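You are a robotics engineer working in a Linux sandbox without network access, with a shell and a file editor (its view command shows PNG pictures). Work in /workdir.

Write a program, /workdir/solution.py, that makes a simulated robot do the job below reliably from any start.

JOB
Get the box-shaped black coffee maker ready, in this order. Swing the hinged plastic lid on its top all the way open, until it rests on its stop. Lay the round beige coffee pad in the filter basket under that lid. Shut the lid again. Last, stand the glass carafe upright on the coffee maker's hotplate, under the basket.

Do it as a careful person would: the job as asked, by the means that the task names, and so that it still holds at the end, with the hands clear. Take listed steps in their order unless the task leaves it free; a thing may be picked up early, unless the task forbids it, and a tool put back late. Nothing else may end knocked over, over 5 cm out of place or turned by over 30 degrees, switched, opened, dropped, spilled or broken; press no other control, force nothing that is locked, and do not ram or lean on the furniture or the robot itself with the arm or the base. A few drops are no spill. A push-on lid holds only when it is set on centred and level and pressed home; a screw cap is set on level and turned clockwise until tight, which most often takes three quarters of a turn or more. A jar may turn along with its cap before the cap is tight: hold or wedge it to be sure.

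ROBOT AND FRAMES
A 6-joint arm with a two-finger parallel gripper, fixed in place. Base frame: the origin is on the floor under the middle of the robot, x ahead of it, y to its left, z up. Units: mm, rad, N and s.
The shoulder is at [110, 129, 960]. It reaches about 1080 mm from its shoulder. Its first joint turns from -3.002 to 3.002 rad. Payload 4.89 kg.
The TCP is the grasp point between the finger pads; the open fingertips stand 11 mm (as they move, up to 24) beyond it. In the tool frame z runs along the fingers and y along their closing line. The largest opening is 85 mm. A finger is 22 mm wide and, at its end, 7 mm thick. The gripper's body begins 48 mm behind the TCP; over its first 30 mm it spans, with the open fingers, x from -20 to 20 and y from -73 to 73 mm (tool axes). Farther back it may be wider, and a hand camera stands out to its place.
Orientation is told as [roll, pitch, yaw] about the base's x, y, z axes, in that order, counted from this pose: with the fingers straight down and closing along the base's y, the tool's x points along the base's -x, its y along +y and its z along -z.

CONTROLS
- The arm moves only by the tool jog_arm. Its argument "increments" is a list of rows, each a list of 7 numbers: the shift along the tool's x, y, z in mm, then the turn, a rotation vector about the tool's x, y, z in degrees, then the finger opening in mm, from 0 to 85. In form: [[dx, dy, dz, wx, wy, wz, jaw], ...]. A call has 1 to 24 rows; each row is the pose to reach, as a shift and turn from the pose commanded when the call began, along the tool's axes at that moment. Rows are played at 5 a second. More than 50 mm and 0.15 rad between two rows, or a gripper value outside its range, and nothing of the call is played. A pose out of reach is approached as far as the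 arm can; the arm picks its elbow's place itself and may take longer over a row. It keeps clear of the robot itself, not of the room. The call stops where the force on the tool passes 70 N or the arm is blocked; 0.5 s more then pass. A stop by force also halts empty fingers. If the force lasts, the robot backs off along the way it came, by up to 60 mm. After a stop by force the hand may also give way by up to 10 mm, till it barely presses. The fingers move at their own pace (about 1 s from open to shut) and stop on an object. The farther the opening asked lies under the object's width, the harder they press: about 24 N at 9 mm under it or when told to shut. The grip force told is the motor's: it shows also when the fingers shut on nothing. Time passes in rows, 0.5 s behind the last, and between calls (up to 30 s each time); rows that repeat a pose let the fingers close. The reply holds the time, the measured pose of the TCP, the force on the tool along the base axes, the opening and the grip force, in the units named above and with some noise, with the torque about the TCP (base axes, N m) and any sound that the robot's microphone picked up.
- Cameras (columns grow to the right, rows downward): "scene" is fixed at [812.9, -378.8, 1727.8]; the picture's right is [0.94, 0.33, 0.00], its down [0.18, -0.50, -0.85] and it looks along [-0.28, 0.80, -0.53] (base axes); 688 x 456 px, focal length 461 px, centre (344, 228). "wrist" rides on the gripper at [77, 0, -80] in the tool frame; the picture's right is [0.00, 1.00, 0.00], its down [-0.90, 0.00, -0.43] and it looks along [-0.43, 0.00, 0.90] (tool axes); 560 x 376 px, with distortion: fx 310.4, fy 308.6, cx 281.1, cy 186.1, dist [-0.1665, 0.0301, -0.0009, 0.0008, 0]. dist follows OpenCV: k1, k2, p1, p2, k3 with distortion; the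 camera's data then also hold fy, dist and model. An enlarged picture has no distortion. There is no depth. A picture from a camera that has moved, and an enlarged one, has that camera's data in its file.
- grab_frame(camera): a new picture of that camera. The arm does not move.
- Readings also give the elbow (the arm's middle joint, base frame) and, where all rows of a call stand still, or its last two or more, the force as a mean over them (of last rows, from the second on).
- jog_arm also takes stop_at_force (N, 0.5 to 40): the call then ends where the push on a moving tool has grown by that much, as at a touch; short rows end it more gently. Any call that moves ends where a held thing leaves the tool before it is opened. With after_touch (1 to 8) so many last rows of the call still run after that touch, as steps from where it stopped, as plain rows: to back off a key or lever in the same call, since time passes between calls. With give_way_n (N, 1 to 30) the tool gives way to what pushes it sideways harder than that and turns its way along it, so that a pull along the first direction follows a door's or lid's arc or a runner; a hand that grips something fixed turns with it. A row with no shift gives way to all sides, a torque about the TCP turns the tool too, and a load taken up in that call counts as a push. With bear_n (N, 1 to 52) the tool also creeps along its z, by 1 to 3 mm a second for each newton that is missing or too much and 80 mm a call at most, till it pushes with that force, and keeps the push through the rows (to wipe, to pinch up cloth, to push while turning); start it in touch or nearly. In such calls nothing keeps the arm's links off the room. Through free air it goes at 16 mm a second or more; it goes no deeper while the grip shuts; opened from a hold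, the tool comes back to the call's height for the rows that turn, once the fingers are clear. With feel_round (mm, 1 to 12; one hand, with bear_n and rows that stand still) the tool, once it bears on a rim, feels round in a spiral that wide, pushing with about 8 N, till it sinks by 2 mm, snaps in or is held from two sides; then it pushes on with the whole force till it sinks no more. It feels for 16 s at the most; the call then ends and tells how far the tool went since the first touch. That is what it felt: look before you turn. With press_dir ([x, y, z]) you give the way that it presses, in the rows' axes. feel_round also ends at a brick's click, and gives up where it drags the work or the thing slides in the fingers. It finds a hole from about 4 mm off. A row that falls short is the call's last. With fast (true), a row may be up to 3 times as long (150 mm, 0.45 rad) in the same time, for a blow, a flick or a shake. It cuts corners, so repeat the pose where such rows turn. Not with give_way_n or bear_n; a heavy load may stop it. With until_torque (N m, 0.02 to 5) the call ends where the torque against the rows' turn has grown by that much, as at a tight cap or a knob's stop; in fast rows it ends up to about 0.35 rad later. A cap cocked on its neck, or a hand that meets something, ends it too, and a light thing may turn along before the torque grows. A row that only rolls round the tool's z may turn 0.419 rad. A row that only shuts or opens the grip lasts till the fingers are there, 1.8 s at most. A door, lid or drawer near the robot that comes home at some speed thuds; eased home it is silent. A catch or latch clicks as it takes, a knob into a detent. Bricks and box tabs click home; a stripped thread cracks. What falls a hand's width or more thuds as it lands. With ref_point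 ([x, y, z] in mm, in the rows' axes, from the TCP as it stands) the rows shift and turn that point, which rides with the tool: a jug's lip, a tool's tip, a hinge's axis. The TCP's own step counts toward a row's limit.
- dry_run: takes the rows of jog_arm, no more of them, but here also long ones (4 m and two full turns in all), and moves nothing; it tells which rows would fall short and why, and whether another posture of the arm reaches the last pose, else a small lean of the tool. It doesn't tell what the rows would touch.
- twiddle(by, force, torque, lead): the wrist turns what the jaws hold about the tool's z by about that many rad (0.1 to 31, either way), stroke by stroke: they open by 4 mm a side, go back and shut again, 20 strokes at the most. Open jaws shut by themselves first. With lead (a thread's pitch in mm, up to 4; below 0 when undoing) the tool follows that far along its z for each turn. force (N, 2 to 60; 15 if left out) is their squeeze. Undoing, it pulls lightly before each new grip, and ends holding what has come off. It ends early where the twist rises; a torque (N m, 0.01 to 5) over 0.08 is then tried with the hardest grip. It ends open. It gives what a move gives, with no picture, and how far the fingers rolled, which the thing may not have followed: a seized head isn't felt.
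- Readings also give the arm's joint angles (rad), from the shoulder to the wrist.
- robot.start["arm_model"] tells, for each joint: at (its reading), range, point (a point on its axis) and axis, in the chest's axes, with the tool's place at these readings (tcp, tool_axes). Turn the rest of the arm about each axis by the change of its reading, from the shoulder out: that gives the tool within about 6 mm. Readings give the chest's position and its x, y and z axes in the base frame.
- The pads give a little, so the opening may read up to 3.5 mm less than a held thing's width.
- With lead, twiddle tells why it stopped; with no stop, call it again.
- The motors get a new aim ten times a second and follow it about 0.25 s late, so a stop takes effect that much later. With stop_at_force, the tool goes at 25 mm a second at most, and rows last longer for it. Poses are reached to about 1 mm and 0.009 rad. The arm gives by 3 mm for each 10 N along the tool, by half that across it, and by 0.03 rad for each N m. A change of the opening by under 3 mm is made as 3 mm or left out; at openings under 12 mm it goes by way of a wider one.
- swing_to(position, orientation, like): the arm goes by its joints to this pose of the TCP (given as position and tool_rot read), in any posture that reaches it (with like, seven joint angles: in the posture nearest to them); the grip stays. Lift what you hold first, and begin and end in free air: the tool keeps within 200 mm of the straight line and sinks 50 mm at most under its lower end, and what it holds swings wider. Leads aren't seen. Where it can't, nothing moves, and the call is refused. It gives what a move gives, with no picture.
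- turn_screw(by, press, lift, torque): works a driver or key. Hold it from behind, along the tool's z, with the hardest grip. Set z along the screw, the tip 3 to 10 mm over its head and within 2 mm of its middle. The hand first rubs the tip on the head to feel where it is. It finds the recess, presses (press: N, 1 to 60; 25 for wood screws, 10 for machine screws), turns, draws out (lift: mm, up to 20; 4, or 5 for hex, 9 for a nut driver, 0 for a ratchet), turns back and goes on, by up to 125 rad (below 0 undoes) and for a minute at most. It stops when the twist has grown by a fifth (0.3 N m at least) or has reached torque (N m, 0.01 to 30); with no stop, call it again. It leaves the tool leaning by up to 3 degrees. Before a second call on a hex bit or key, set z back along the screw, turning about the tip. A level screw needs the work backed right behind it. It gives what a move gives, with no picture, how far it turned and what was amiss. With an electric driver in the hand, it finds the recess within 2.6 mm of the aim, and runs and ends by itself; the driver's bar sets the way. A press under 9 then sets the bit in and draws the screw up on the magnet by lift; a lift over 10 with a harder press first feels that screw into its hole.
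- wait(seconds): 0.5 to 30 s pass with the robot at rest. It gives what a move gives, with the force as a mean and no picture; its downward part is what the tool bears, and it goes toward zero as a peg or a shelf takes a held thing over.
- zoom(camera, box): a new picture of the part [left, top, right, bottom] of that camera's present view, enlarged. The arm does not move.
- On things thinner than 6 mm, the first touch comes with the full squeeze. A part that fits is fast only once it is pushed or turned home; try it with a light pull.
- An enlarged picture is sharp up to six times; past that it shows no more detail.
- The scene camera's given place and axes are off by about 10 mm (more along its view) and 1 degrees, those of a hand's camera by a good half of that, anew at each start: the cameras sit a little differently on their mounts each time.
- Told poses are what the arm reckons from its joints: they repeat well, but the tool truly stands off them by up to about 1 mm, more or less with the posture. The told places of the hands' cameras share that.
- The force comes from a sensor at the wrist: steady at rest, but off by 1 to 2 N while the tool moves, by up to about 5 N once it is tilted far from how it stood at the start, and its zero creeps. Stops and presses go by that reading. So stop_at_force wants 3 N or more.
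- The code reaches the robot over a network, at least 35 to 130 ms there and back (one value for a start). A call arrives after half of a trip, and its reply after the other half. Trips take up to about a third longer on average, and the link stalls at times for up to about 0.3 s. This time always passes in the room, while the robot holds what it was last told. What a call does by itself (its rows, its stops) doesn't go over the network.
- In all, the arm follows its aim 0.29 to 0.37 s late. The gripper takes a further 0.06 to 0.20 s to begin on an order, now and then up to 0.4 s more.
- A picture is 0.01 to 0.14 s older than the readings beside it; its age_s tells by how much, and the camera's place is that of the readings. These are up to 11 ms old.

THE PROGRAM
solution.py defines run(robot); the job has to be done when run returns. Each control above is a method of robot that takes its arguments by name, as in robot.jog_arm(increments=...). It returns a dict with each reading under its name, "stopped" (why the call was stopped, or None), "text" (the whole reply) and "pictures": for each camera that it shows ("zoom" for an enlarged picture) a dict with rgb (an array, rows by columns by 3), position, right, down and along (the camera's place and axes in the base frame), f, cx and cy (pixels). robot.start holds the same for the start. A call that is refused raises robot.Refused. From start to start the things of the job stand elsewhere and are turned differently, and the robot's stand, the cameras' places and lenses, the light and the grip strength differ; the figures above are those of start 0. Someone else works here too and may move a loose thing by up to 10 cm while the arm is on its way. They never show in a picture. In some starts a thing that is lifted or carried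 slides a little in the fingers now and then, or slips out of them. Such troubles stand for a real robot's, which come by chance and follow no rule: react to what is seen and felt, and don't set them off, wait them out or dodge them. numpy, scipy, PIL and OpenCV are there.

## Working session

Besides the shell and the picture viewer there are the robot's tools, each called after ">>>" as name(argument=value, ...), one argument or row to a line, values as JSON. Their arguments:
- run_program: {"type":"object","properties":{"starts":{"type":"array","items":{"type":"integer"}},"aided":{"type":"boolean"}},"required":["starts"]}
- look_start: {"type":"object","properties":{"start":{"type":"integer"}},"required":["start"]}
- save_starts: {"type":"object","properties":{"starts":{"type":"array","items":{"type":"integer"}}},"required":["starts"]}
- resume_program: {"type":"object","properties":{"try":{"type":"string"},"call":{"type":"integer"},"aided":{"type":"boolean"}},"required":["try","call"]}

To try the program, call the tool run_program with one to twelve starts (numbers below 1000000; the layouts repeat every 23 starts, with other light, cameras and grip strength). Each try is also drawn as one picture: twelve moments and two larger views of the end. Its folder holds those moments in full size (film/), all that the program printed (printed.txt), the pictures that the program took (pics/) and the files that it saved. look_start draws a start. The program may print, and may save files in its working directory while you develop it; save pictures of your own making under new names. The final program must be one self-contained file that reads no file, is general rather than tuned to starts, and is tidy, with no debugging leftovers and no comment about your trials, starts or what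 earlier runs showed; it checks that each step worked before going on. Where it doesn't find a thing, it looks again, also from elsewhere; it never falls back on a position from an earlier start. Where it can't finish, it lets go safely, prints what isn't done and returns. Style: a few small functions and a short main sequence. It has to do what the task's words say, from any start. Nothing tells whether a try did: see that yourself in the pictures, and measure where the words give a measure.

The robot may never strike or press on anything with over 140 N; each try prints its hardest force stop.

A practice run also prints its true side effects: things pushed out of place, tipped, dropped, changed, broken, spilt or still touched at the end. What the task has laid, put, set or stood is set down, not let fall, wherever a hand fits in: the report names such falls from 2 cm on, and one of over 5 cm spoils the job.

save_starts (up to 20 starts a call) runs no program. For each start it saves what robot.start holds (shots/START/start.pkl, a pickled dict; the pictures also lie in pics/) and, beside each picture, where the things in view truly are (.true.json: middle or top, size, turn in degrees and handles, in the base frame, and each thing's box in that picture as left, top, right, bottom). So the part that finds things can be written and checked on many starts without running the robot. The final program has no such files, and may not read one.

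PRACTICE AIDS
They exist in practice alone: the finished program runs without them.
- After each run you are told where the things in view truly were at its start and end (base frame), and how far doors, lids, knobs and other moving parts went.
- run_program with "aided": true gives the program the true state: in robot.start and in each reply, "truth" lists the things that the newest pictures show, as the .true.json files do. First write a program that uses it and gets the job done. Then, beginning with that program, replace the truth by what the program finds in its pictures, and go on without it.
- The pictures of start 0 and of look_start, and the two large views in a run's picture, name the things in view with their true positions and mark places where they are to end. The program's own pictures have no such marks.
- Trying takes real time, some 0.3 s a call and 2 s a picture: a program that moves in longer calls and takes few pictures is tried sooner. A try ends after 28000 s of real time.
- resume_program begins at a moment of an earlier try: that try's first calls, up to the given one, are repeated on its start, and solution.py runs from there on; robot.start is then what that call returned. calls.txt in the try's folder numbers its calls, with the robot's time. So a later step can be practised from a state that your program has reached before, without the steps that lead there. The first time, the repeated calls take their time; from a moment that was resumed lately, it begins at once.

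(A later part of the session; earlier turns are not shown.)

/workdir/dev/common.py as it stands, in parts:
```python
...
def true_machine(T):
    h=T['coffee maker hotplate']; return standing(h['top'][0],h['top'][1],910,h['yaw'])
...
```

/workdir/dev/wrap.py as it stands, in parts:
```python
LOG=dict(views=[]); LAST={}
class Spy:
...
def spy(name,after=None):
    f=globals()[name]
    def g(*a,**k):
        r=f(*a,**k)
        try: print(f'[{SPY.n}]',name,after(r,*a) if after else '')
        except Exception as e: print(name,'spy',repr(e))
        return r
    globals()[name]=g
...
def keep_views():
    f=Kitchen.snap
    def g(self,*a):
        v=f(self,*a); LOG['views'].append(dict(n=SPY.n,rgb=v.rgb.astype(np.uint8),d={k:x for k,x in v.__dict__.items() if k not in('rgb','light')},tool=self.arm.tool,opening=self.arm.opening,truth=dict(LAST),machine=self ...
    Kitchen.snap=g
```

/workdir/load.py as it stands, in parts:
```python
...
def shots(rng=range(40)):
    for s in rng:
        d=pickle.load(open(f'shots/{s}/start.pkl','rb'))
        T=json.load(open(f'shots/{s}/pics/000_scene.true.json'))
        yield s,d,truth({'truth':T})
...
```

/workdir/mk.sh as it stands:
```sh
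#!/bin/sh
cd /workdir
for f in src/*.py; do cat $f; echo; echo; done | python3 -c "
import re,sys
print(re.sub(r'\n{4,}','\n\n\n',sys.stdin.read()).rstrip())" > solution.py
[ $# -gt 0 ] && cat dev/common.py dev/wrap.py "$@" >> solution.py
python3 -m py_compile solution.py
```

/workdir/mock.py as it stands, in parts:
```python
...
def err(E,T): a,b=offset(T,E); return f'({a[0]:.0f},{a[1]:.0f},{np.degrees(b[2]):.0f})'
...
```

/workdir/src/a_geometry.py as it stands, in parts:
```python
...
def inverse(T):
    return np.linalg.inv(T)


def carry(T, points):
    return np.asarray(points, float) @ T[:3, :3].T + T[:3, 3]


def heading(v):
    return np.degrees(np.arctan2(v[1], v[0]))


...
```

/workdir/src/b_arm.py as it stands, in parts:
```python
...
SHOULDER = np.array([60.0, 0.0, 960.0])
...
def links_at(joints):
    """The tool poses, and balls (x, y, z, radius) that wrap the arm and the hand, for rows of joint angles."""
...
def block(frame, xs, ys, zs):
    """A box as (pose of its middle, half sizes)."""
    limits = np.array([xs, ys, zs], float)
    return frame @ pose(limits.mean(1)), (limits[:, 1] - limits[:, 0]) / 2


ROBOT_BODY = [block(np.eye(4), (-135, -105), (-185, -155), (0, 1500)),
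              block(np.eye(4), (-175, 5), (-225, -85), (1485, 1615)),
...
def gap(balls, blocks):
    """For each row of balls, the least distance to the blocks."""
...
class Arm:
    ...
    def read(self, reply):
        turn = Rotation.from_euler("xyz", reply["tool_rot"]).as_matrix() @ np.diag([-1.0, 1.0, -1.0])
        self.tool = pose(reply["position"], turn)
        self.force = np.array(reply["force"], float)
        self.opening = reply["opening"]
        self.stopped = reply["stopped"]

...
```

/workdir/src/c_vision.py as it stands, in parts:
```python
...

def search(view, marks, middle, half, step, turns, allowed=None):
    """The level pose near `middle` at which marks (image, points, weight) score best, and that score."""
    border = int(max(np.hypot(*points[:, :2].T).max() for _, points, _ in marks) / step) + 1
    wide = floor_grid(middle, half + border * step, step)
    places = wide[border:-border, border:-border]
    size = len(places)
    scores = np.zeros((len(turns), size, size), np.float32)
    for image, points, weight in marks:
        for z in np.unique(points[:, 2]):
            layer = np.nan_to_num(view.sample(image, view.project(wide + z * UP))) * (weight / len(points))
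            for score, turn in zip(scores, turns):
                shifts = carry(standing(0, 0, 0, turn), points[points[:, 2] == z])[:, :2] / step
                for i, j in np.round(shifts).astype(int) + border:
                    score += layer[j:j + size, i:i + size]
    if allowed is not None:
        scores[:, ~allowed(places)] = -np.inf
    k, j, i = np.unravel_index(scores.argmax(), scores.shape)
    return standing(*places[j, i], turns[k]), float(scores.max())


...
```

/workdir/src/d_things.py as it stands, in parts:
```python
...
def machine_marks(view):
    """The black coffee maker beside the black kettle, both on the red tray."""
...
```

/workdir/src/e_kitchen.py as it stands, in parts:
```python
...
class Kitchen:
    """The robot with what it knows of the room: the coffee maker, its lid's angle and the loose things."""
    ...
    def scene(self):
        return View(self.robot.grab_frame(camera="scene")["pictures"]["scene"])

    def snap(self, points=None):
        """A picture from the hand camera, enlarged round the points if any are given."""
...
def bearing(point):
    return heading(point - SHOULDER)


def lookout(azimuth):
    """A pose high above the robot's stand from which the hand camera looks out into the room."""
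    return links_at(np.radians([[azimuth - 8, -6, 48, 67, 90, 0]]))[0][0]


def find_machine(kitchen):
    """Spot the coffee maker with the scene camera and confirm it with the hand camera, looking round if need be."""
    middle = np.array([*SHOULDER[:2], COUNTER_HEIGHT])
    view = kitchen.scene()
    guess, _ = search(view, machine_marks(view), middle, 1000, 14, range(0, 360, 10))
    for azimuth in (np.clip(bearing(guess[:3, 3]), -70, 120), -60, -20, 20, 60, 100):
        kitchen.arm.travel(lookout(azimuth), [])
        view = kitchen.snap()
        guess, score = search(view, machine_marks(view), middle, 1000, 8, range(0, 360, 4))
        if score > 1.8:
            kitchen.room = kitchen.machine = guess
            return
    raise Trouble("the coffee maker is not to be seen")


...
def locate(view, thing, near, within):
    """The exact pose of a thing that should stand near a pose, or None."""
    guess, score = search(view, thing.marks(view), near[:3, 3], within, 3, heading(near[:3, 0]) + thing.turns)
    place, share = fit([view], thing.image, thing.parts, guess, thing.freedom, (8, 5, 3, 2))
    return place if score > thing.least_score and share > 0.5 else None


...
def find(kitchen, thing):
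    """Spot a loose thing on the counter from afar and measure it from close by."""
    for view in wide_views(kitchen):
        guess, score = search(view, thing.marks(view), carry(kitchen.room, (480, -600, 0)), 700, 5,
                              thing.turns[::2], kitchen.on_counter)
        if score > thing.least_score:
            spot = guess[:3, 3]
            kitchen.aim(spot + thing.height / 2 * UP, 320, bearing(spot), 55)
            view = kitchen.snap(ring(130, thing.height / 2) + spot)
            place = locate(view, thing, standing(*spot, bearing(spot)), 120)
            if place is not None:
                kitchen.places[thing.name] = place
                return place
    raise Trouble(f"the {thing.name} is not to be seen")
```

```bash
cd /workdir && cat src/g_carry.py dev/common.py dev/wrap.py dev/l1.py mock.py load.py
```

```text
# ---------------------------------------------------------------- the pad and the carafe

BASKET_FLOOR, HOTPLATE = 179.0, 38.0
APPROACH = 100.0


def manageable(kitchen, thing, grip, way):
    """Whether the arm can take a thing with a grip, carry it along a way and leave it there."""
    places = np.array([way[0], *line(way, 30, 0.15)])
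    balls = np.array([[[*T[:3, 3] + thing.height / 2 * UP, thing.radius]] for T in places])
    poses = [drawn_back(way[0] @ grip, APPROACH), *(places @ grip), drawn_back(way[-1] @ grip, APPROACH)]
    return gap(balls, kitchen.loose(thing))[3:].min() > 10 and passable(poses, kitchen.obstacles(thing), 8)


def workable(kitchen, thing, place, grips):
    """Those of the grips with which the hand can come and go at a place."""
    poses = place @ np.reshape(grips, (-1, 4, 4))
    room = [clearance(joints_for(drawn_back(poses, back)), kitchen.obstacles(thing)) for back in (0, APPROACH)]
    return np.reshape(grips, (-1, 4, 4))[np.minimum(*room) > 8]


def choose(kitchen, thing, place, grips, ways):
    """The first of the ways from a place, with the first of the grips, that the arm can manage; or None."""
    grips = workable(kitchen, thing, place, grips)
    for way in ways if len(grips) else []:
        for grip in workable(kitchen, thing, way[-1], grips)[:5]:
            if manageable(kitchen, thing, grip, way):
                return grip, way
    return None


def plan_home(kitchen, thing, place):
    return choose(kitchen, thing, place, thing.grips, ways_home(kitchen, thing, place))


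def ways_home(kitchen, thing, place):
    """Ways over the counter that take a thing to its place in the coffee maker."""
    if thing is PAD:
        turned = heading((inverse(kitchen.machine) @ place)[:3, 0])
        turns = sorted(range(0, 360, 20), key=lambda turn: abs(wrap(turn - turned)))
        last = [(150, -90, 150), (125, -60, 262), (0, BASKET[1], 262), (0, BASKET[1], BASKET_FLOOR)]
    else:
        turns, hover = (-90, -105, -75, -120, -60), HOTPLATE + 13
        last = [(200, -90, 25), (160, -80, hover), (0, -60, hover), (0, 0, hover), (0, 0, HOTPLATE)]
    ways = []
    for lift, turn in itertools.product(thing.lifts, turns):
        corner = kitchen.room @ standing(300, -115, lift, turn)
        ways.append([place, raised(place, lift), corner] + [kitchen.machine @ standing(*at, turn) for at in last])
    return ways


def ways_aside(kitchen, thing, place):
    """Ways to free spots on the counter; first to those from where the thing can be taken home."""
    others = [other[:3, 3] for name, other in kitchen.places.items() if name != thing.name]

    def room(spot):
        return min([np.linalg.norm(spot[:3, 3] - other) for other in others] + [300])

    def cost(spot):
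        distance, angle = apart(place, spot)
        return np.linalg.norm(spot[:3, 3] - SHOULDER) + 0.2 * distance + 40 * angle - room(spot)

    points = carry(kitchen.room, lattice((340, 440), range(-700, -199, 100), (0,)))
    spots = [standing(*point, bearing(point) + turn) for point in points for turn in thing.turns[::5]]
    spots = sorted((spot for spot in spots if room(spot) > 190 and max(apart(place, spot) * np.array((1, 100))) > 40),
                   key=cost)
    for spot in itertools.chain((spot for spot in spots if plan_home(kitchen, thing, spot)), spots):
        for lift in thing.lifts:
            yield [place, raised(place, lift), raised(spot, lift), spot]


def holds(arm, thing):
    return thing.widths[0] < arm.opening < thing.widths[1]


def take(kitchen, thing, place, grip):
    """Grip a thing, after a last look at whether it still stands there."""
    arm = kitchen.arm
    arm.jaw = thing.jaws[0]
    kitchen.go(drawn_back(place @ grip, APPROACH))
    seen = locate(kitchen.snap(), thing, place, 120)
    if seen is None or apart(seen, place)[0] > 8 or apart(seen, place)[1] > 0.1:
        raise Trouble(f"the {thing.name} has moved")
    arm.move(drawn_back(seen @ grip, 50), seen @ grip, step=5, touch=6)
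    arm.set_jaw(thing.jaws[1])
    if not holds(arm, thing):
        raise Trouble(f"the {thing.name} was missed")


def set_down(arm, thing, goal):
    """Lower what is held until it stands and let go of it. Tells whether it came to rest at the goal's height."""
    arm.follow([raised(goal, 9)], step=5, touch=6)
    arm.follow([raised(goal, -9)], step=1.5, touch=5)
    rests = holds(arm, thing) and abs(arm.tool[2, 3] - goal[2, 3]) < 8
    arm.set_jaw(thing.jaws[2])
    arm.move(drawn_back(arm.tool, APPROACH), step=25)
    return rests


def transfer(kitchen, thing, grip, way):
    """Carry a thing along a way. If that fails while it is held, put it back where it stood."""
    arm = kitchen.arm
    take(kitchen, thing, way[0], grip)
    del kitchen.places[thing.name]
    path = [T @ grip for T in line(way[:-1], 30, 0.12)]
    try:
        arm.move(*path, step=31)
    except Trouble:
        if holds(arm, thing):
            reached = np.argmin([apart(arm.tool, T)[0] for T in path])
            arm.follow(path[reached::-1])
            set_down(arm, thing, way[0] @ grip)
        raise
    if not set_down(arm, thing, way[-1] @ grip):
        raise Trouble(f"the {thing.name} did not come to rest where it should")


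def move_aside(kitchen, thing, place):
    """Move a thing to a handier spot on the counter. Tells whether there was a way to."""
    plan = choose(kitchen, thing, place, thing.grips + thing.other_grips, ways_aside(kitchen, thing, place))
    if plan:
        transfer(kitchen, thing, *plan)
    return bool(plan)


def bring_home(kitchen, thing):
    """Put a thing into the coffee maker. If the arm cannot do so at once, move it, or what is in its way, first."""
    for _ in range(4):
        place = find(kitchen, thing)
        plan = plan_home(kitchen, thing, place)
        if plan:
            return transfer(kitchen, thing, *plan)
        if not move_aside(kitchen, thing, place):
            if thing is CARAFE or not move_aside(kitchen, CARAFE, find(kitchen, CARAFE)):
                break
            find(kitchen, CARAFE)
    raise Trouble(f"the {thing.name} is out of reach")


def lay_pad(kitchen):
    find(kitchen, CARAFE)
    bring_home(kitchen, PAD)


def stand_carafe(kitchen):
    bring_home(kitchen, CARAFE)
import pickle
np.set_printoptions(suppress=True,precision=1,linewidth=200)
def truth(rep): return {t['name']:t for t in (rep['truth']['things'] if isinstance(rep['truth'],dict) else rep['truth'])}
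def true_machine(T):
    h=T['coffee maker hotplate']; return standing(h['top'][0],h['top'][1],910,h['yaw'])
def true_carafe(T):
    c=T['coffee carafe']; return standing(c['centre'][0],c['centre'][1],c['foot_top_z'][0],c['yaw'])@pose((-20.9,0,0))
LOG=dict(views=[]); LAST={}
class Spy:
    def __init__(s,r): s.r=r; s.start=r.start; s.Refused=r.Refused; s.n=0
    def __getattr__(s,name):
        f=getattr(s.r,name)
        def g(**k):
            s.n+=1; r=f(**k)
            if r.get('truth') and name in('grab_frame','zoom'): LAST.clear(); LAST.update(truth(r))
            if r.get('stopped') and name=='jog_arm': print(f'   [{s.n}] stop:',r['stopped'][:70],r['force'],r['opening'])
            elif name=='jog_arm' and 'out of reach' in r['text']: print(f'   [{s.n}]',[l for l in r['text'].split('\n') if 'out of reach' in l],r['joint angles'])
            return r
        return g
def spy(name,after=None):
    f=globals()[name]
    def g(*a,**k):
        r=f(*a,**k)
        try: print(f'[{SPY.n}]',name,after(r,*a) if after else '')
        except Exception as e: print(name,'spy',repr(e))
        return r
    globals()[name]=g
def lid_true():
    t=LAST['coffee maker lid']; return {k:v for k,v in t.items() if k not in('name','size','box','foot_top_z','centre','handles')}
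def err(E,T): a,b=offset(T,E); return f'{a} {np.degrees(b[2]):.1f}'
def spy_machine(r,k):
    h=LAST.get('coffee maker hotplate') if LAST else None
    return f'lid {k.lid:.1f} in room {err(k.machine,k.room)}'+(f' true lid {lid_true()} err {err(k.machine,true_machine(LAST))}' if h else '')
def keep_views():
    f=Kitchen.snap
    def g(self,*a):
        v=f(self,*a); LOG['views'].append(dict(n=SPY.n,rgb=v.rgb.astype(np.uint8),d={k:x for k,x in v.__dict__.items() if k not in('rgb','light')},tool=self.arm.tool,opening=self.arm.opening,truth=dict(LAST),machine=self.machine,room=self.room,lid=self.lid,places=dict(self.places))); return v
    Kitchen.snap=g
def run(robot):
    global SPY
    robot=SPY=Spy(robot); keep_views()
    spy('measure_machine',spy_machine); spy('find_machine',lambda r,k:err(k.machine,true_machine(LAST)))
    for n in ('lift_lid','draw_forward','press_to_stop'): spy(n)
    k=Kitchen(robot)
    try:
        get_bearings(k); open_lid(k); shut_lid(k)
    finally: pickle.dump(LOG,open('log.pkl','wb'))
import sys
exec(open('load.py').read())
class Fake:
    """kinematics only"""
    def __init__(s,d): s.start=d; s.Refused=RuntimeError
def install(d,T,rng=None,move=0):
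    M=true_machine(T); C=true_carafe(T); P=standing(*T['coffee pad']['centre'][:2],910)
    if move:
        for X in (C,P):
            while True:
                a=rng.uniform(0,6.3); Y=X[:3,3]+rng.uniform(0,move)*np.array([np.cos(a),np.sin(a),0]); x,y,_=carry(inverse(M),Y)
                o=(P if X is C else C)[:3,3]
                if (x>305 if X is C else x>285) and np.linalg.norm(Y-o)>(100 if (X is C) else 100) and np.linalg.norm((Y if X is P else o)-carry(C,(85,0,0)))>45: X[:3,3]=Y; break
        C[:3,:3]=(C@standing(0,0,0,rng.uniform(-30,30) if move<101 else rng.uniform(0,360)))[:3,:3]
    W=dict(machine=M,log=[],n=0); W[PAD.name]=P; W[CARAFE.name]=C
    def play(self,poses,**o):
        for a,b in zip([self.tool]+poses,poses):
            dd,aa=apart(a,b); assert dd<50 and aa<.15,(dd,aa)
        q=joints_for([self.tool]+poses)
        if np.abs(np.diff(q,axis=0)).max()>.7: W['log'].append('JUMP')
        if 'k' in W and W['k'].room is not None:
            c=clearance(q,W['k'].obstacles(W.get('held')) if 0 else furniture(W['k'].room)).min()
            if c<5: W['log'].append(f'near{c:.0f}')
        self.tool=poses[-1]; self.stopped=None; W['n']+=len(poses)
        self.opening={0:10,55:62}.get(self.jaw,self.jaw)
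    Arm.play=play
    g=globals()
    def find_machine(k):
        k.arm.travel(lookout(np.clip(bearing(M[:3,3]),-70,120)),[]); k.room=k.machine=M
    g['find_machine']=find_machine; Kitchen.snap=lambda s,*a:None; Kitchen.scene=lambda s:None
    g['calibrate']=lambda *a:np.eye(4)
    g['fit']=lambda v,i,p,start,*a:(start,1); g['lid_angle']=lambda v,m:W['k'].lid
    def find(k,thing):
        spot=W[thing.name][:3,3]; k.aim(spot+thing.height/2*UP,320,bearing(spot),55); 
        if thing is PAD: W[thing.name]=standing(*spot,bearing(spot))
        k.places[thing.name]=W[thing.name]; return W[thing.name]
    g['find']=find; g['locate']=lambda v,thing,near,w:W[thing.name]
    def transfer(k,thing,grip,way):
        TRANSFER(k,thing,grip,way); W[thing.name]=way[-1] if thing is CARAFE else pose(way[-1][:3,3])
        W['log'].append(f"{thing.name[-3:]}:p{np.degrees(np.arcsin(-grip[2,2])):.0f}"+(f">{err(way[-1],k.room)}" if len(way)==4 else f"@{heading((inverse(k.machine)@way[-1])[:3,0]):.0f}"))
    g['transfer']=transfer
    def sd(arm,thing,goal): arm.move(goal); arm.set_jaw(thing.jaws[2]); arm.move(drawn_back(arm.tool,APPROACH)); return True
    g['set_down']=sd
    for n in ('pad_in_basket','carafe_on_hotplate'): g[n]=lambda k:np.linalg.norm(W[PAD.name if not k.lid<5 else CARAFE.name][:2,3]-k.machine[:2,3])<30
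    return W
def err(E,T): a,b=offset(T,E); return f'({a[0]:.0f},{a[1]:.0f},{np.degrees(b[2]):.0f})'
TRANSFER=transfer
import traceback
def one(s,d,T,steps,rng=None,move=0):
    W=install(d,T,rng,move); k=W['k']=Kitchen(Fake(d)); t=time.time(); head=f'{s} C{err(W[CARAFE.name],W["machine"])} P{err(W[PAD.name],W["machine"])}'
    try:
        for st in steps: st(k)
    except Trouble as e: W['log'].append('FAIL '+str(e)+' '+'>'.join(f.name for f in traceback.extract_tb(e.__traceback__)[1:]))
    return head,W['log'],W['n'],round(time.time()-t,1)
if __name__=='__main__':
    for s,d,T in shots(eval(sys.argv[1]) if len(sys.argv)>1 else range(23)):
        h,l,n,t=one(s,d,T,(get_bearings,open_lid,lay_pad,shut_lid,stand_carafe)); print(h,*l,n,t)
import glob,time
for f in sorted(glob.glob('src/*.py')): exec(open(f).read())
exec(open('dev/common.py').read())
from mont import mont
def datasets(pat='runs/00[89]_start*/data.pkl'):
    for f in sorted(glob.glob(pat)): yield int(f.split('start')[1].split('/')[0]),pickle.load(open(f,'rb'))
def paint(view,parts=(),pts=None,sc=1,g=.7):
    im=(255*(view.rgb[...,::-1]/255)**g).astype(np.uint8).copy(); im[view.hidden>0]//=2
    im=cv2.resize(im,None,fx=sc,fy=sc,interpolation=cv2.INTER_CUBIC)
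    if len(parts): pts=outline(view,parts)[0]
    if pts is not None:
        for u in (view.project(pts)+.5)*sc-.5: cv2.circle(im,tuple(np.round(u).astype(int).tolist()),1 if sc>1 else 0,(0,255,255),-1)
    return im
import json
def shots(rng=range(40)):
    for s in rng:
        d=pickle.load(open(f'shots/{s}/start.pkl','rb'))
        T=json.load(open(f'shots/{s}/pics/000_scene.true.json'))
        yield s,d,truth({'truth':T})
def views_of(s,d,names,cal=None):
    cal=cal or pickle.load(open('cal.pkl','rb')); out=[]
    for k in names:
        if k in d['pics']:
            p,tool,T=d['pics'][k]; v=View(p,cal[s]); v.hide_fingers(tool,85); out.append(v)
    return out
D10='runs/010_start*/data.pkl'
def fit_params(make,p0,cases,image_of,reaches=(5,3,2),prior=0.3):
    p=np.array(p0,float)
    for reach in reaches:
        E=[]
        parts=make(p)
        for v,T in cases:
            pts,n=outline(v,[carry(T,q) for q in parts])
            if not len(pts): E.append(np.zeros((0,2))); continue
            sh,st=edges(v,image_of(v),pts,n,int(reach*v.focal[0]/np.linalg.norm(T[:3,3]-v.camera[:3,3]))+2)
            E.append((v.project(pts)+sh[:,None]*n)[st>.15])
        def res(p):
            parts=make(p); out=[]
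            for (v,T),e in zip(cases,E):
                ds=[]
                for q in parts:
                    u=v.project(carry(T,q)); h=u[cv2.convexHull(u.astype(np.float32),returnPoints=False)[:,0]]
                    a=np.roll(h,-1,0)-h; n=unit(np.c_[a[:,1],-a[:,0]]+1e-12)
                    ds.append((e@n.T-(h*n).sum(1)).max(1))
                out.append(np.min(ds,0))
            return np.concatenate(out+[(p-p0)*prior])
        r=least_squares(res,p,loss='cauchy',f_scale=1,diff_step=None,x_scale=1,max_nfev=8); p=r.x
        print(p,np.median(np.abs(r.fun)).round(2))
    return p
```

View /workdir/start0/pics/000_scene.png

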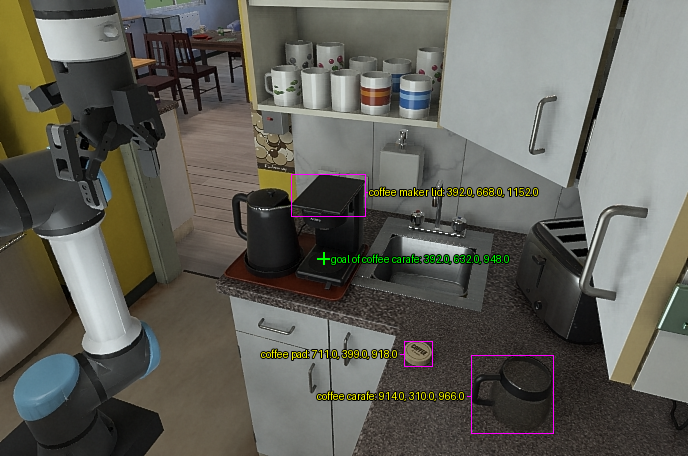

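```bash
cd /workdir && ls runs && ls runs/018_start13 runs/018_start13/* | head -60 && cat runs/018_start13/printed.txt | head -40 && cat mont.py show.py && cat shots/0/pics/000_scene.true.json | head -c 3500
```

```text
003_start0
004_start0
005_start0
006_start0
007_start0
008_start1
008_start15
009_start12
009_start17
009_start2
009_start20
009_start22
009_start3
009_start4
009_start6
010_start1
010_start13
010_start15
010_start16
010_start19
010_start21
010_start22
010_start3
010_start5
010_start6
011_start13
012_start13
013_start13
014_start17
015_start17
016_start16
017_start0
017_start13
018_start0
018_start13
runs/018_start13/calls.txt
runs/018_start13/film.png
runs/018_start13/log.pkl
runs/018_start13/printed.txt
runs/018_start13/solution.py

runs/018_start13:
calls.txt
film
film.png
log.pkl
pics
printed.txt
solution.py

runs/018_start13/film:
00_0s.png
01_0s.png
02_0s.png
03_5s.png
04_5s.png
05_11s.png
06_11s.png
07_19s.png
08_19s.png
09_25s.png
10_25s.png
11_26s.png

runs/018_start13/pics:
000_scene.json
000_scene.png
000_wrist.json
000_wrist.png
001_scene.json
001_scene.png
004_wrist.json
004_wrist.png
008_wrist.json
008_wrist.png
010_wrist.json
010_wrist.png
013_wrist.json
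013_wrist.png
015_wrist.json
015_wrist.png
018_wrist.json
018_wrist.png
[3] find_machine [ 8. -2.  0.] -22.0
   [13] ["out of reach, approached as far as the arm can: row 6 (row 6: the arm would meet the robot's body; short by 4.0 mm and 0.017 rad)"] [-1.962, 0.234, 0.0, 1.136, 1.251, 1.353, -0.236]
   [15] ["out of reach, approached as far as the arm can: row 1 (row 1: the arm would meet the robot's body; short by 5.0 mm and 0.052 rad)"] [-1.962, 0.236, 0.0, 1.141, 1.255, 1.351, -0.202]
Traceback (most recent call last):
  File "solution.py", line 1058, in run
    get_bearings(k); open_lid(k); shut_lid(k)
    ~~~~~~~~~~~~^^^
  File "solution.py", line 737, in get_bearings
    calibrate_camera(kitchen)
    ~~~~~~~~~~~~~~~~^^^^^^^^^
  File "solution.py", line 707, in calibrate_camera
    kitchen.aim(target, distance, bearing(middle) + turn, pitch, roll)
    ~~~~~~~~~~~^^^^^^^^^^^^^^^^^^^^^^^^^^^^^^^^^^^^^^^^^^^^^^^^^^^^^^^
  File "solution.py", line 669, in aim
    self.go(np.array(poses)[free][:80:8])
    ~~~~~~~^^^^^^^^^^^^^^^^^^^^^^^^^^^^^^
  File "solution.py", line 644, in go
    self.arm.travel(goals, self.no_go())
    ~~~~~~~~~~~~~~~^^^^^^^^^^^^^^^^^^^^^
  File "solution.py", line 289, in travel
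    self.move(*corners[1:], poses[-1])
    ~~~~~~~~~^^^^^^^^^^^^^^^^^^^^^^^^^
  File "solution.py", line 279, in move
    raise Trouble("the arm fell short")
<run_path>.Trouble: the arm fell short
import cv2,sys,numpy as np
def mont(files,out,cols=3,scale=1.0,labels=None):
    ims=[cv2.imread(f) if isinstance(f,str) else f for f in files]
    h=max(i.shape[0] for i in ims);w=max(i.shape[1] for i in ims)
    rows=(len(ims)+cols-1)//cols
    M=np.zeros((rows*h,cols*w,3),np.uint8)
    for k,i in enumerate(ims):
        i=i.copy()
        if labels: cv2.putText(i,str(labels[k]),(5,22),0,0.7,(0,255,255),2)
        M[(k//cols)*h:(k//cols)*h+i.shape[0],(k%cols)*w:(k%cols)*w+i.shape[1]]=i
    if scale!=1: M=cv2.resize(M,None,fx=scale,fy=scale,interpolation=cv2.INTER_AREA if scale<1 else cv2.INTER_CUBIC)
    cv2.imwrite(out,M)
if __name__=='__main__':
    out=sys.argv[1];cols=int(sys.argv[2]);sc=float(sys.argv[3]);fs=sys.argv[4:]
    mont(fs,out,cols,sc,[f.split('/')[-1][:-4] for f in fs])
import json,pickle,sys
for s in range(40):
    d=pickle.load(open(f'shots/{s}/start.pkl','rb'))
    t=json.load(open(f'shots/{s}/pics/000_scene.true.json'))
    T={x['name']:x for x in t['things']}
    l=T.get('coffee maker lid',{});p=T.get('coffee pad',{});c=T.get('coffee carafe',{});h=T.get('coffee maker hotplate',{})
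    print(s,'pos',d['position'],d['tool_rot'],'chest',d['chest position'],'cam',d['pictures']['scene']['position'],d['pictures']['scene']['along'],d['pictures']['scene']['f'])
    print('   lid',l.get('centre'),l.get('handles'),l.get('axis'),l.get('pivot'),l.get('now'),l.get('shut_open'),'hot',h.get('top'),h.get('size'),h.get('yaw'))
    print('   pad',p.get('centre'),p.get('size'),p.get('yaw'),'car',c.get('centre'),c.get('size'),c.get('yaw'), [k for k in T if not k.startswith('coffee')])
{"time_s": 0.0, "things": [{"name": "coffee maker lid", "centre": [392.0, 668.0, 1152.0], "handles": [[392.0, 557.0, 1153.0]], "moves": "turns", "axis": [-1.0, 0.0, 0.0], "pivot": [392.0, 772.0, 1158.0], "now": -0.0, "shut_open": [0.0, 88.0], "box": [291, 174, 365, 216]}, {"name": "coffee pad", "centre": [711.0, 399.0, 918.0], "size": [64.0, 62.0, 16.0], "yaw": -24.0, "tilt": 0, "foot_top_z": [910.0, 926.0], "box": [404, 341, 432, 366]}, {"name": "coffee carafe", "centre": [914.0, 310.0, 966.0], "size": [157.0, 110.0, 112.0], "yaw": -160.0, "tilt": 0, "foot_top_z": [910.0, 1022.0], "box": [471, 355, 553, 433]}, {"name": "coffee maker hotplate", "top": [392.0, 632.0, 948.0], "size": [100.0, 100.0], "yaw": 0.0}]}
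```

```bash
cd /workdir && python3 mont.py v/a.png 2 1.0 runs/018_start13/pics/001_scene.png runs/018_start13/pics/004_wrist.png runs/018_start0/pics/001_scene.png runs/018_start0/pics/00[345]_wrist.png && python3 -c "
exec(open('load.py').read())
for s,d,T in shots(range(23)):
    M=true_machine(T); print(s, M[:2,3], round(heading(M[:3,0])), 'bearing',round(bearing(M[:3,3])), 'dist', round(np.hypot(*(M[:2,3]-SHOULDER[:2]))), 'shoulder in room', carry(inverse(M),SHOULDER)[:2], 'cam in room', carry(inverse(M),d['pictures']['scene']['position']), 'chest', d['chest position'], 'q', d['joint angles'][:2], d['position'])
"
```

```text
0 [392. 632.] 0 bearing 62 dist 714 shoulder in room [-332. -632.] cam in room [  420.9 -1010.8   817.8] chest [0.0, -0.1, 959.9] q [-0.37, -0.009] [387.8, 16.5, 1478.1]
1 [442. 632.] 0 bearing 59 dist 738 shoulder in room [-382. -632.] cam in room [ 298.6 -883.5 1088.6] chest [-0.0, -0.1, 959.9] q [0.621, 0.056] [247.2, 299.0, 1477.8]
2 [ 632. -392.] -90 bearing -34 dist 693 shoulder in room [-392. -572.] cam in room [  110.5 -1026.6  1175.5] chest [-0.0, 0.1, 959.9] q [0.209, -0.302] [375.5, 204.1, 1229.8]
3 [760. 135.] -45 bearing 11 dist 713 shoulder in room [-399.5 -590.4] cam in room [  516.4 -1371.2  1040. ] chest [0.0, -0.0, 960.0] q [-0.887, 0.005] [356.8, -151.8, 1477.8]
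4 [492. 532.] 0 bearing 51 dist 685 shoulder in room [-432. -532.] cam in room [  77.4 -826.1  970.4] chest [0.1, 0.0, 960.1] q [0.356, 0.026] [308.3, 235.7, 1478.0]
5 [760. 135.] -45 bearing 11 dist 713 shoulder in room [-399.5 -590.4] cam in room [ 546.7 -953.  1124.4] chest [0.1, -0.0, 960.1] q [-0.702, -0.005] [376.1, -91.7, 1478.3]
6 [492. 532.] 0 bearing 51 dist 685 shoulder in room [-432. -532.] cam in room [  460.2 -1371.1   951.8] chest [-0.1, -0.1, 960.0] q [-0.6, -0.007] [383.8, -59.2, 1477.8]
7 [392. 582.] 0 bearing 60 dist 670 shoulder in room [-332. -582.] cam in room [ 618.6 -837.2  858.2] chest [0.0, -0.1, 960.0] q [-0.326, -0.01] [386.6, 30.9, 1478.0]
8 [392. 632.] 0 bearing 62 dist 714 shoulder in room [-332. -632.] cam in room [ 122.9 -899.2 1090. ] chest [0.1, 0.0, 960.1] q [1.265, 0.159] [40.9, 385.6, 1477.9]
9 [689.  64.] -45 bearing 6 dist 632 shoulder in room [-399.5 -490. ] cam in room [ 505.3 -843.9  821.4] chest [0.0, -0.1, 960.0] q [-1.346, 0.049] [263.5, -285.4, 1477.9]
10 [442. 582.] 0 bearing 57 dist 696 shoulder in room [-382. -582.] cam in room [ 626.7 -920.8  864.2] chest [0.2, 0.2, 960.2] q [0.363, 0.028] [307.4, 237.2, 1477.8]
11 [442. 532.] 0 bearing 54 dist 655 shoulder in room [-382. -532.] cam in room [  450.6 -1385.8   932.5] chest [-0.0, 0.1, 960.2] q [-0.244, -0.007] [384.0, 57.5, 1478.0]
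12 [724.  29.] -45 bearing 3 dist 665 shoulder in room [-449. -490.] cam in room [ 132.2 -923.7  844. ] chest [-0.1, 0.0, 960.1] q [-0.133, -0.003] [376.8, 92.9, 1478.0]
13 [ 582. -392.] -90 bearing -37 dist 653 shoulder in room [-392. -522.] cam in room [  737.9 -1248.5  1101.5] chest [0.1, 0.2, 959.9] q [0.155, -0.023] [506.3, 205.0, 1229.6]
14 [392. 532.] 0 bearing 58 dist 627 shoulder in room [-332. -532.] cam in room [ 295.8 -911.4  940. ] chest [-0.0, 0.0, 959.9] q [0.613, 0.054] [249.3, 297.3, 1477.8]
15 [583. 453.] -45 bearing 41 dist 692 shoulder in room [ -49.5 -690.1] cam in room [  739.4 -1076.8   780.4] chest [-0.1, -0.1, 960.0] q [-0.065, -0.002] [370.8, 114.5, 1478.1]
16 [442. 582.] 0 bearing 57 dist 696 shoulder in room [-382. -582.] cam in room [ 262.8 -792.5  980.4] chest [-0.0, 0.0, 960.2] q [0.209, 0.014] [335.2, 195.6, 1477.6]
17 [583.  99.] -45 bearing 11 dist 532 shoulder in room [-299.8 -439.8] cam in room [ 272.1 -943.7  972.3] chest [-0.0, -0.1, 960.1] q [-0.112, -0.003] [375.5, 99.1, 1478.0]
18 [442. 582.] 0 bearing 57 dist 696 shoulder in room [-382. -582.] cam in room [  209.1 -1025.6   869. ] chest [0.1, -0.0, 960.0] q [-0.527, -0.009] [386.6, -34.9, 1477.8]
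19 [392. 582.] 0 bearing 60 dist 670 shoulder in room [-332. -582.] cam in room [ 511.  -735.3  902.1] chest [0.1, -0.1, 959.9] q [-0.265, -0.005] [385.2, 50.8, 1477.9]
20 [442. 582.] 0 bearing 57 dist 696 shoulder in room [-382. -582.] cam in room [ 363.4 -978.3  910.8] chest [0.1, 0.1, 960.0] q [-0.003, 0.002] [364.7, 133.1, 1478.1]
21 [392. 582.] 0 bearing 60 dist 670 shoulder in room [-332. -582.] cam in room [ 400.2 -713.7 1008.4] chest [-0.0, 0.0, 959.9] q [-0.332, 0.096] [386.8, 29.0, 1499.6]
22 [512. 382.] -45 bearing 40 dist 592 shoulder in room [ -49.5 -589.7] cam in room [-707.6  -52.  1122.7] chest [0.0, 0.2, 959.8] q [0.045, 0.003] [359.6, 147.9, 1478.3]
```

View /workdir/v/a.png

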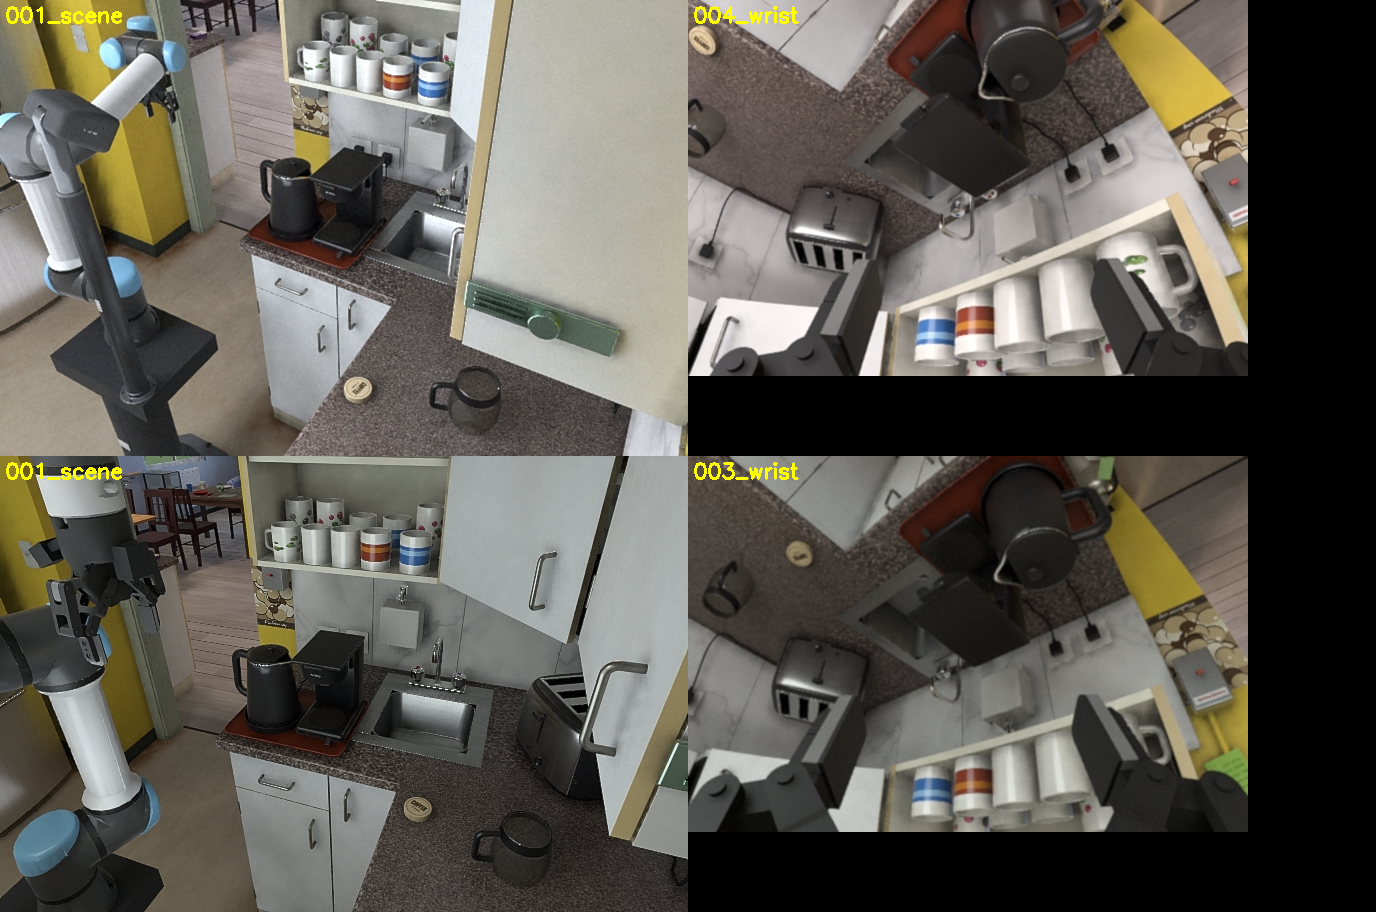

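```bash
cd /workdir && cat > t.py <<'E'
exec(open('load.py').read())
Q=np.array([[-1.962,0.234,1.136,1.251,1.353,-0.236]]+[np.radians([a,b,91,60,90,0]) for a,b in ((-112,15),(-112,30),(-117,0),(-107,-10),(-97,-20),(-77,-30),(-77,-36))])
for h in (15,35,45,50):
  for head in (block(np.eye(4), (-175, 5), (-225, -85), (1485, 1615)),):
    B=[block(np.eye(4),(-120-h,-120+h),(-170-h,-170+h),(0,1500))]
    b=links_at(Q)[1]
    print(h,gap(b,B),gap(b,[head]))
E
python3 t.py; cat dev/e8.py; grep -l dry_run dev/*; ls runs/017_start*; head -c 1500 runs/017_start0/printed.txt
```

```text
15 [ 37.3  38.7  21.2  21.6  61.4  87.9 142.2 147.3] [ 39.6  50.3  91.9  57.3  11.9 -27.5  27.8  17.7]
35 [ 13.8  13.3   0.4  -6.7  34.4  64.  120.4 121.2] [ 39.6  50.3  91.9  57.3  11.9 -27.5  27.8  17.7]
45 [  3.6   1.9  -9.6 -20.8  21.3  52.9 110.3 108.5] [ 39.6  50.3  91.9  57.3  11.9 -27.5  27.8  17.7]
50 [ -1.4  -3.3 -14.6 -27.9  15.   47.6 105.3 102.2] [ 39.6  50.3  91.9  57.3  11.9 -27.5  27.8  17.7]
def run(robot):
    arm=Arm(robot); arm.jaw=0; print(robot.start['text'])
    r=robot.grab_frame(camera='wrist'); print(truth(r).get('coffee carafe'))
dev/e6.py
runs/017_start0:
calls.txt
film
film.png
log.pkl
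pics
printed.txt
solution.py

runs/017_start13:
calls.txt
film
film.png
log.pkl
pics
printed.txt
solution.py
[3] find_machine [  4. -16.   0.] 0.0
Traceback (most recent call last):
  File "solution.py", line 901, in run
    get_bearings(k); open_lid(k); shut_lid(k)
    ~~~~~~~~~~~~^^^
  File "solution.py", line 730, in get_bearings
    measure_machine(kitchen)
    ~~~~~~~~~~~~~~~^^^^^^^^^
  File "solution.py", line 878, in g
    r=f(*a,**k)
  File "solution.py", line 716, in measure_machine
    kitchen.aim(carry(kitchen.machine, (0, 20, 0.52 * top)), 290 + 0.45 * top,
    ~~~~~~~~~~~^^^^^^^^^^^^^^^^^^^^^^^^^^^^^^^^^^^^^^^^^^^^^^^^^^^^^^^^^^^^^^^
  File "solution.py", line 666, in aim
    self.go(poses[free.argmax()])
    ~~~~~~~^^^^^^^^^^^^^^^^^^^^^^
  File "solution.py", line 639, in go
    self.arm.travel(goal, self.no_go())
    ~~~~~~~~~~~~~~~^^^^^^^^^^^^^^^^^^^^
  File "solution.py", line 283, in travel
    poses = links_at(joint_route(*joints_for([self.tool, goal]), blocks, finger_balls(self.jaw)))[0]
                     ~~~~~~~~~~~^^^^^^^^^^^^^^^^^^^^^^^^^^^^^^^^^^^^^^^^^^^^^^^^^^^^^^^^^^^^^^^^
  File "solution.py", line 235, in joint_route
    raise Trouble("there is no clear way for the arm")
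<run_path>.Trouble: there is no clear 
```

```bash
cd /workdir && python3 - <<'E'
import re
def sub(f,a,b):
    s=open(f).read(); assert a in s,(f,a); open(f,'w').write(s.replace(a,b))
sub('src/b_arm.py','block(np.eye(4), (-135, -105), (-185, -155), (0, 1500))','block(np.eye(4), (-164, -76), (-214, -126), (0, 1500))')
sub('src/b_arm.py','block(np.eye(4), (-175, 5), (-225, -85), (1485, 1615))','block(np.eye(4), (-175, 25), (-225, -85), (1485, 1615))')
sub('src/c_vision.py','''def search(view, marks, middle, half, step, turns, allowed=None):
    """The level pose near `middle` at which marks (image, points, weight) score best, and that score."""
    border = int(max(np.hypot(*points[:, :2].T).max() for _, points, _ in marks) / step) + 1
''','''def search(views, marks_of, middle, half, step, turns, allowed=None):
    """The level pose near `middle` at which marks (image, points, weight) score best in the views, and that score."""
    marks = [(view, image, points, weight / len(views)) for view in views for image, points, weight in marks_of(view)]
    border = int(max(np.hypot(*points[:, :2].T).max() for _, _, points, _ in marks) / step) + 1
''')
sub('src/c_vision.py','    for image, points, weight in marks:\n','    for view, image, points, weight in marks:\n')
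sub('src/e_kitchen.py','search(view, thing.marks(view), near','search([view], thing.marks, near')
sub('src/e_kitchen.py','search(view, thing.marks(view), carry','search([view], thing.marks, carry')
sub('src/e_kitchen.py','[[azimuth - 8, -6, 48, 67, 90, 0]]','[[azimuth - 10, -15, 50, 47, 90, 0]]')
sub('src/e_kitchen.py','''    view = kitchen.scene()
    guess, _ = search(view, machine_marks(view), middle, 1000, 14, range(0, 360, 10))
''','''    scene = kitchen.scene()
    guess, _ = search([scene], machine_marks, middle, 1000, 14, range(0, 360, 10))
''')
sub('src/e_kitchen.py','''        view = kitchen.snap()
        guess, score = search(view, machine_marks(view), middle, 1000, 8, range(0, 360, 4))
''','''        guess, score = search([kitchen.snap()], machine_marks, middle, 1000, 8, range(0, 360, 4))
''')
E
cat > dev/f1.py <<'E'
def run(robot):
    global SPY
    robot=SPY=Spy(robot); keep_views()
    spy('find_machine',lambda r,k:err(k.machine,true_machine(LAST)))
    k=Kitchen(robot)
    try:
        find_machine(k)
    finally: pickle.dump(LOG,open('log.pkl','wb'))
E
./mk.sh dev/f1.py; python3 mock.py '[2,13,15,22,9,12,17,0]'
```

```text
2 C(645,-537,-179) P(339,-225,90) pad:p90@20 afe:p30@-90 686 2.3
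13 C(567,-413,-154) P(314,-478,90) pad:p90@0 afe:p36@-90 681 3.0
15 C(446,-692,55) P(616,-336,45) pad:p90@20 FAIL there is no clear way for the arm stand_carafe>bring_home>move_aside>transfer>transfer>take>go>travel>joint_route 622 2.9
22 C(503,-498,-27) P(622,-319,45) pad:p90@20 afe:p71>(340,-600,-32) afe:p71>(340,-600,-62) afe:p71>(340,-600,-32) afe:p71>(340,-600,-62) FAIL the carafe is out of reach stand_carafe>bring_home 831 10.1
9 C(384,-248,164) P(321,-392,45) pad:p90@0 afe:p71>(340,-300,164) afe:p36@-90 704 1.7
12 C(404,-358,-30) P(348,-192,45) pad:p90@20 afe:p71>(340,-400,-113) afe:p30@-90 687 1.5
17 C(630,-493,163) P(555,-276,45) pad:p80@20 afe:p30@-75 758 4.4
0 C(542,-315,-160) P(319,-233,0) pad:p90@40 afe:p30@-90 623 1.3
```

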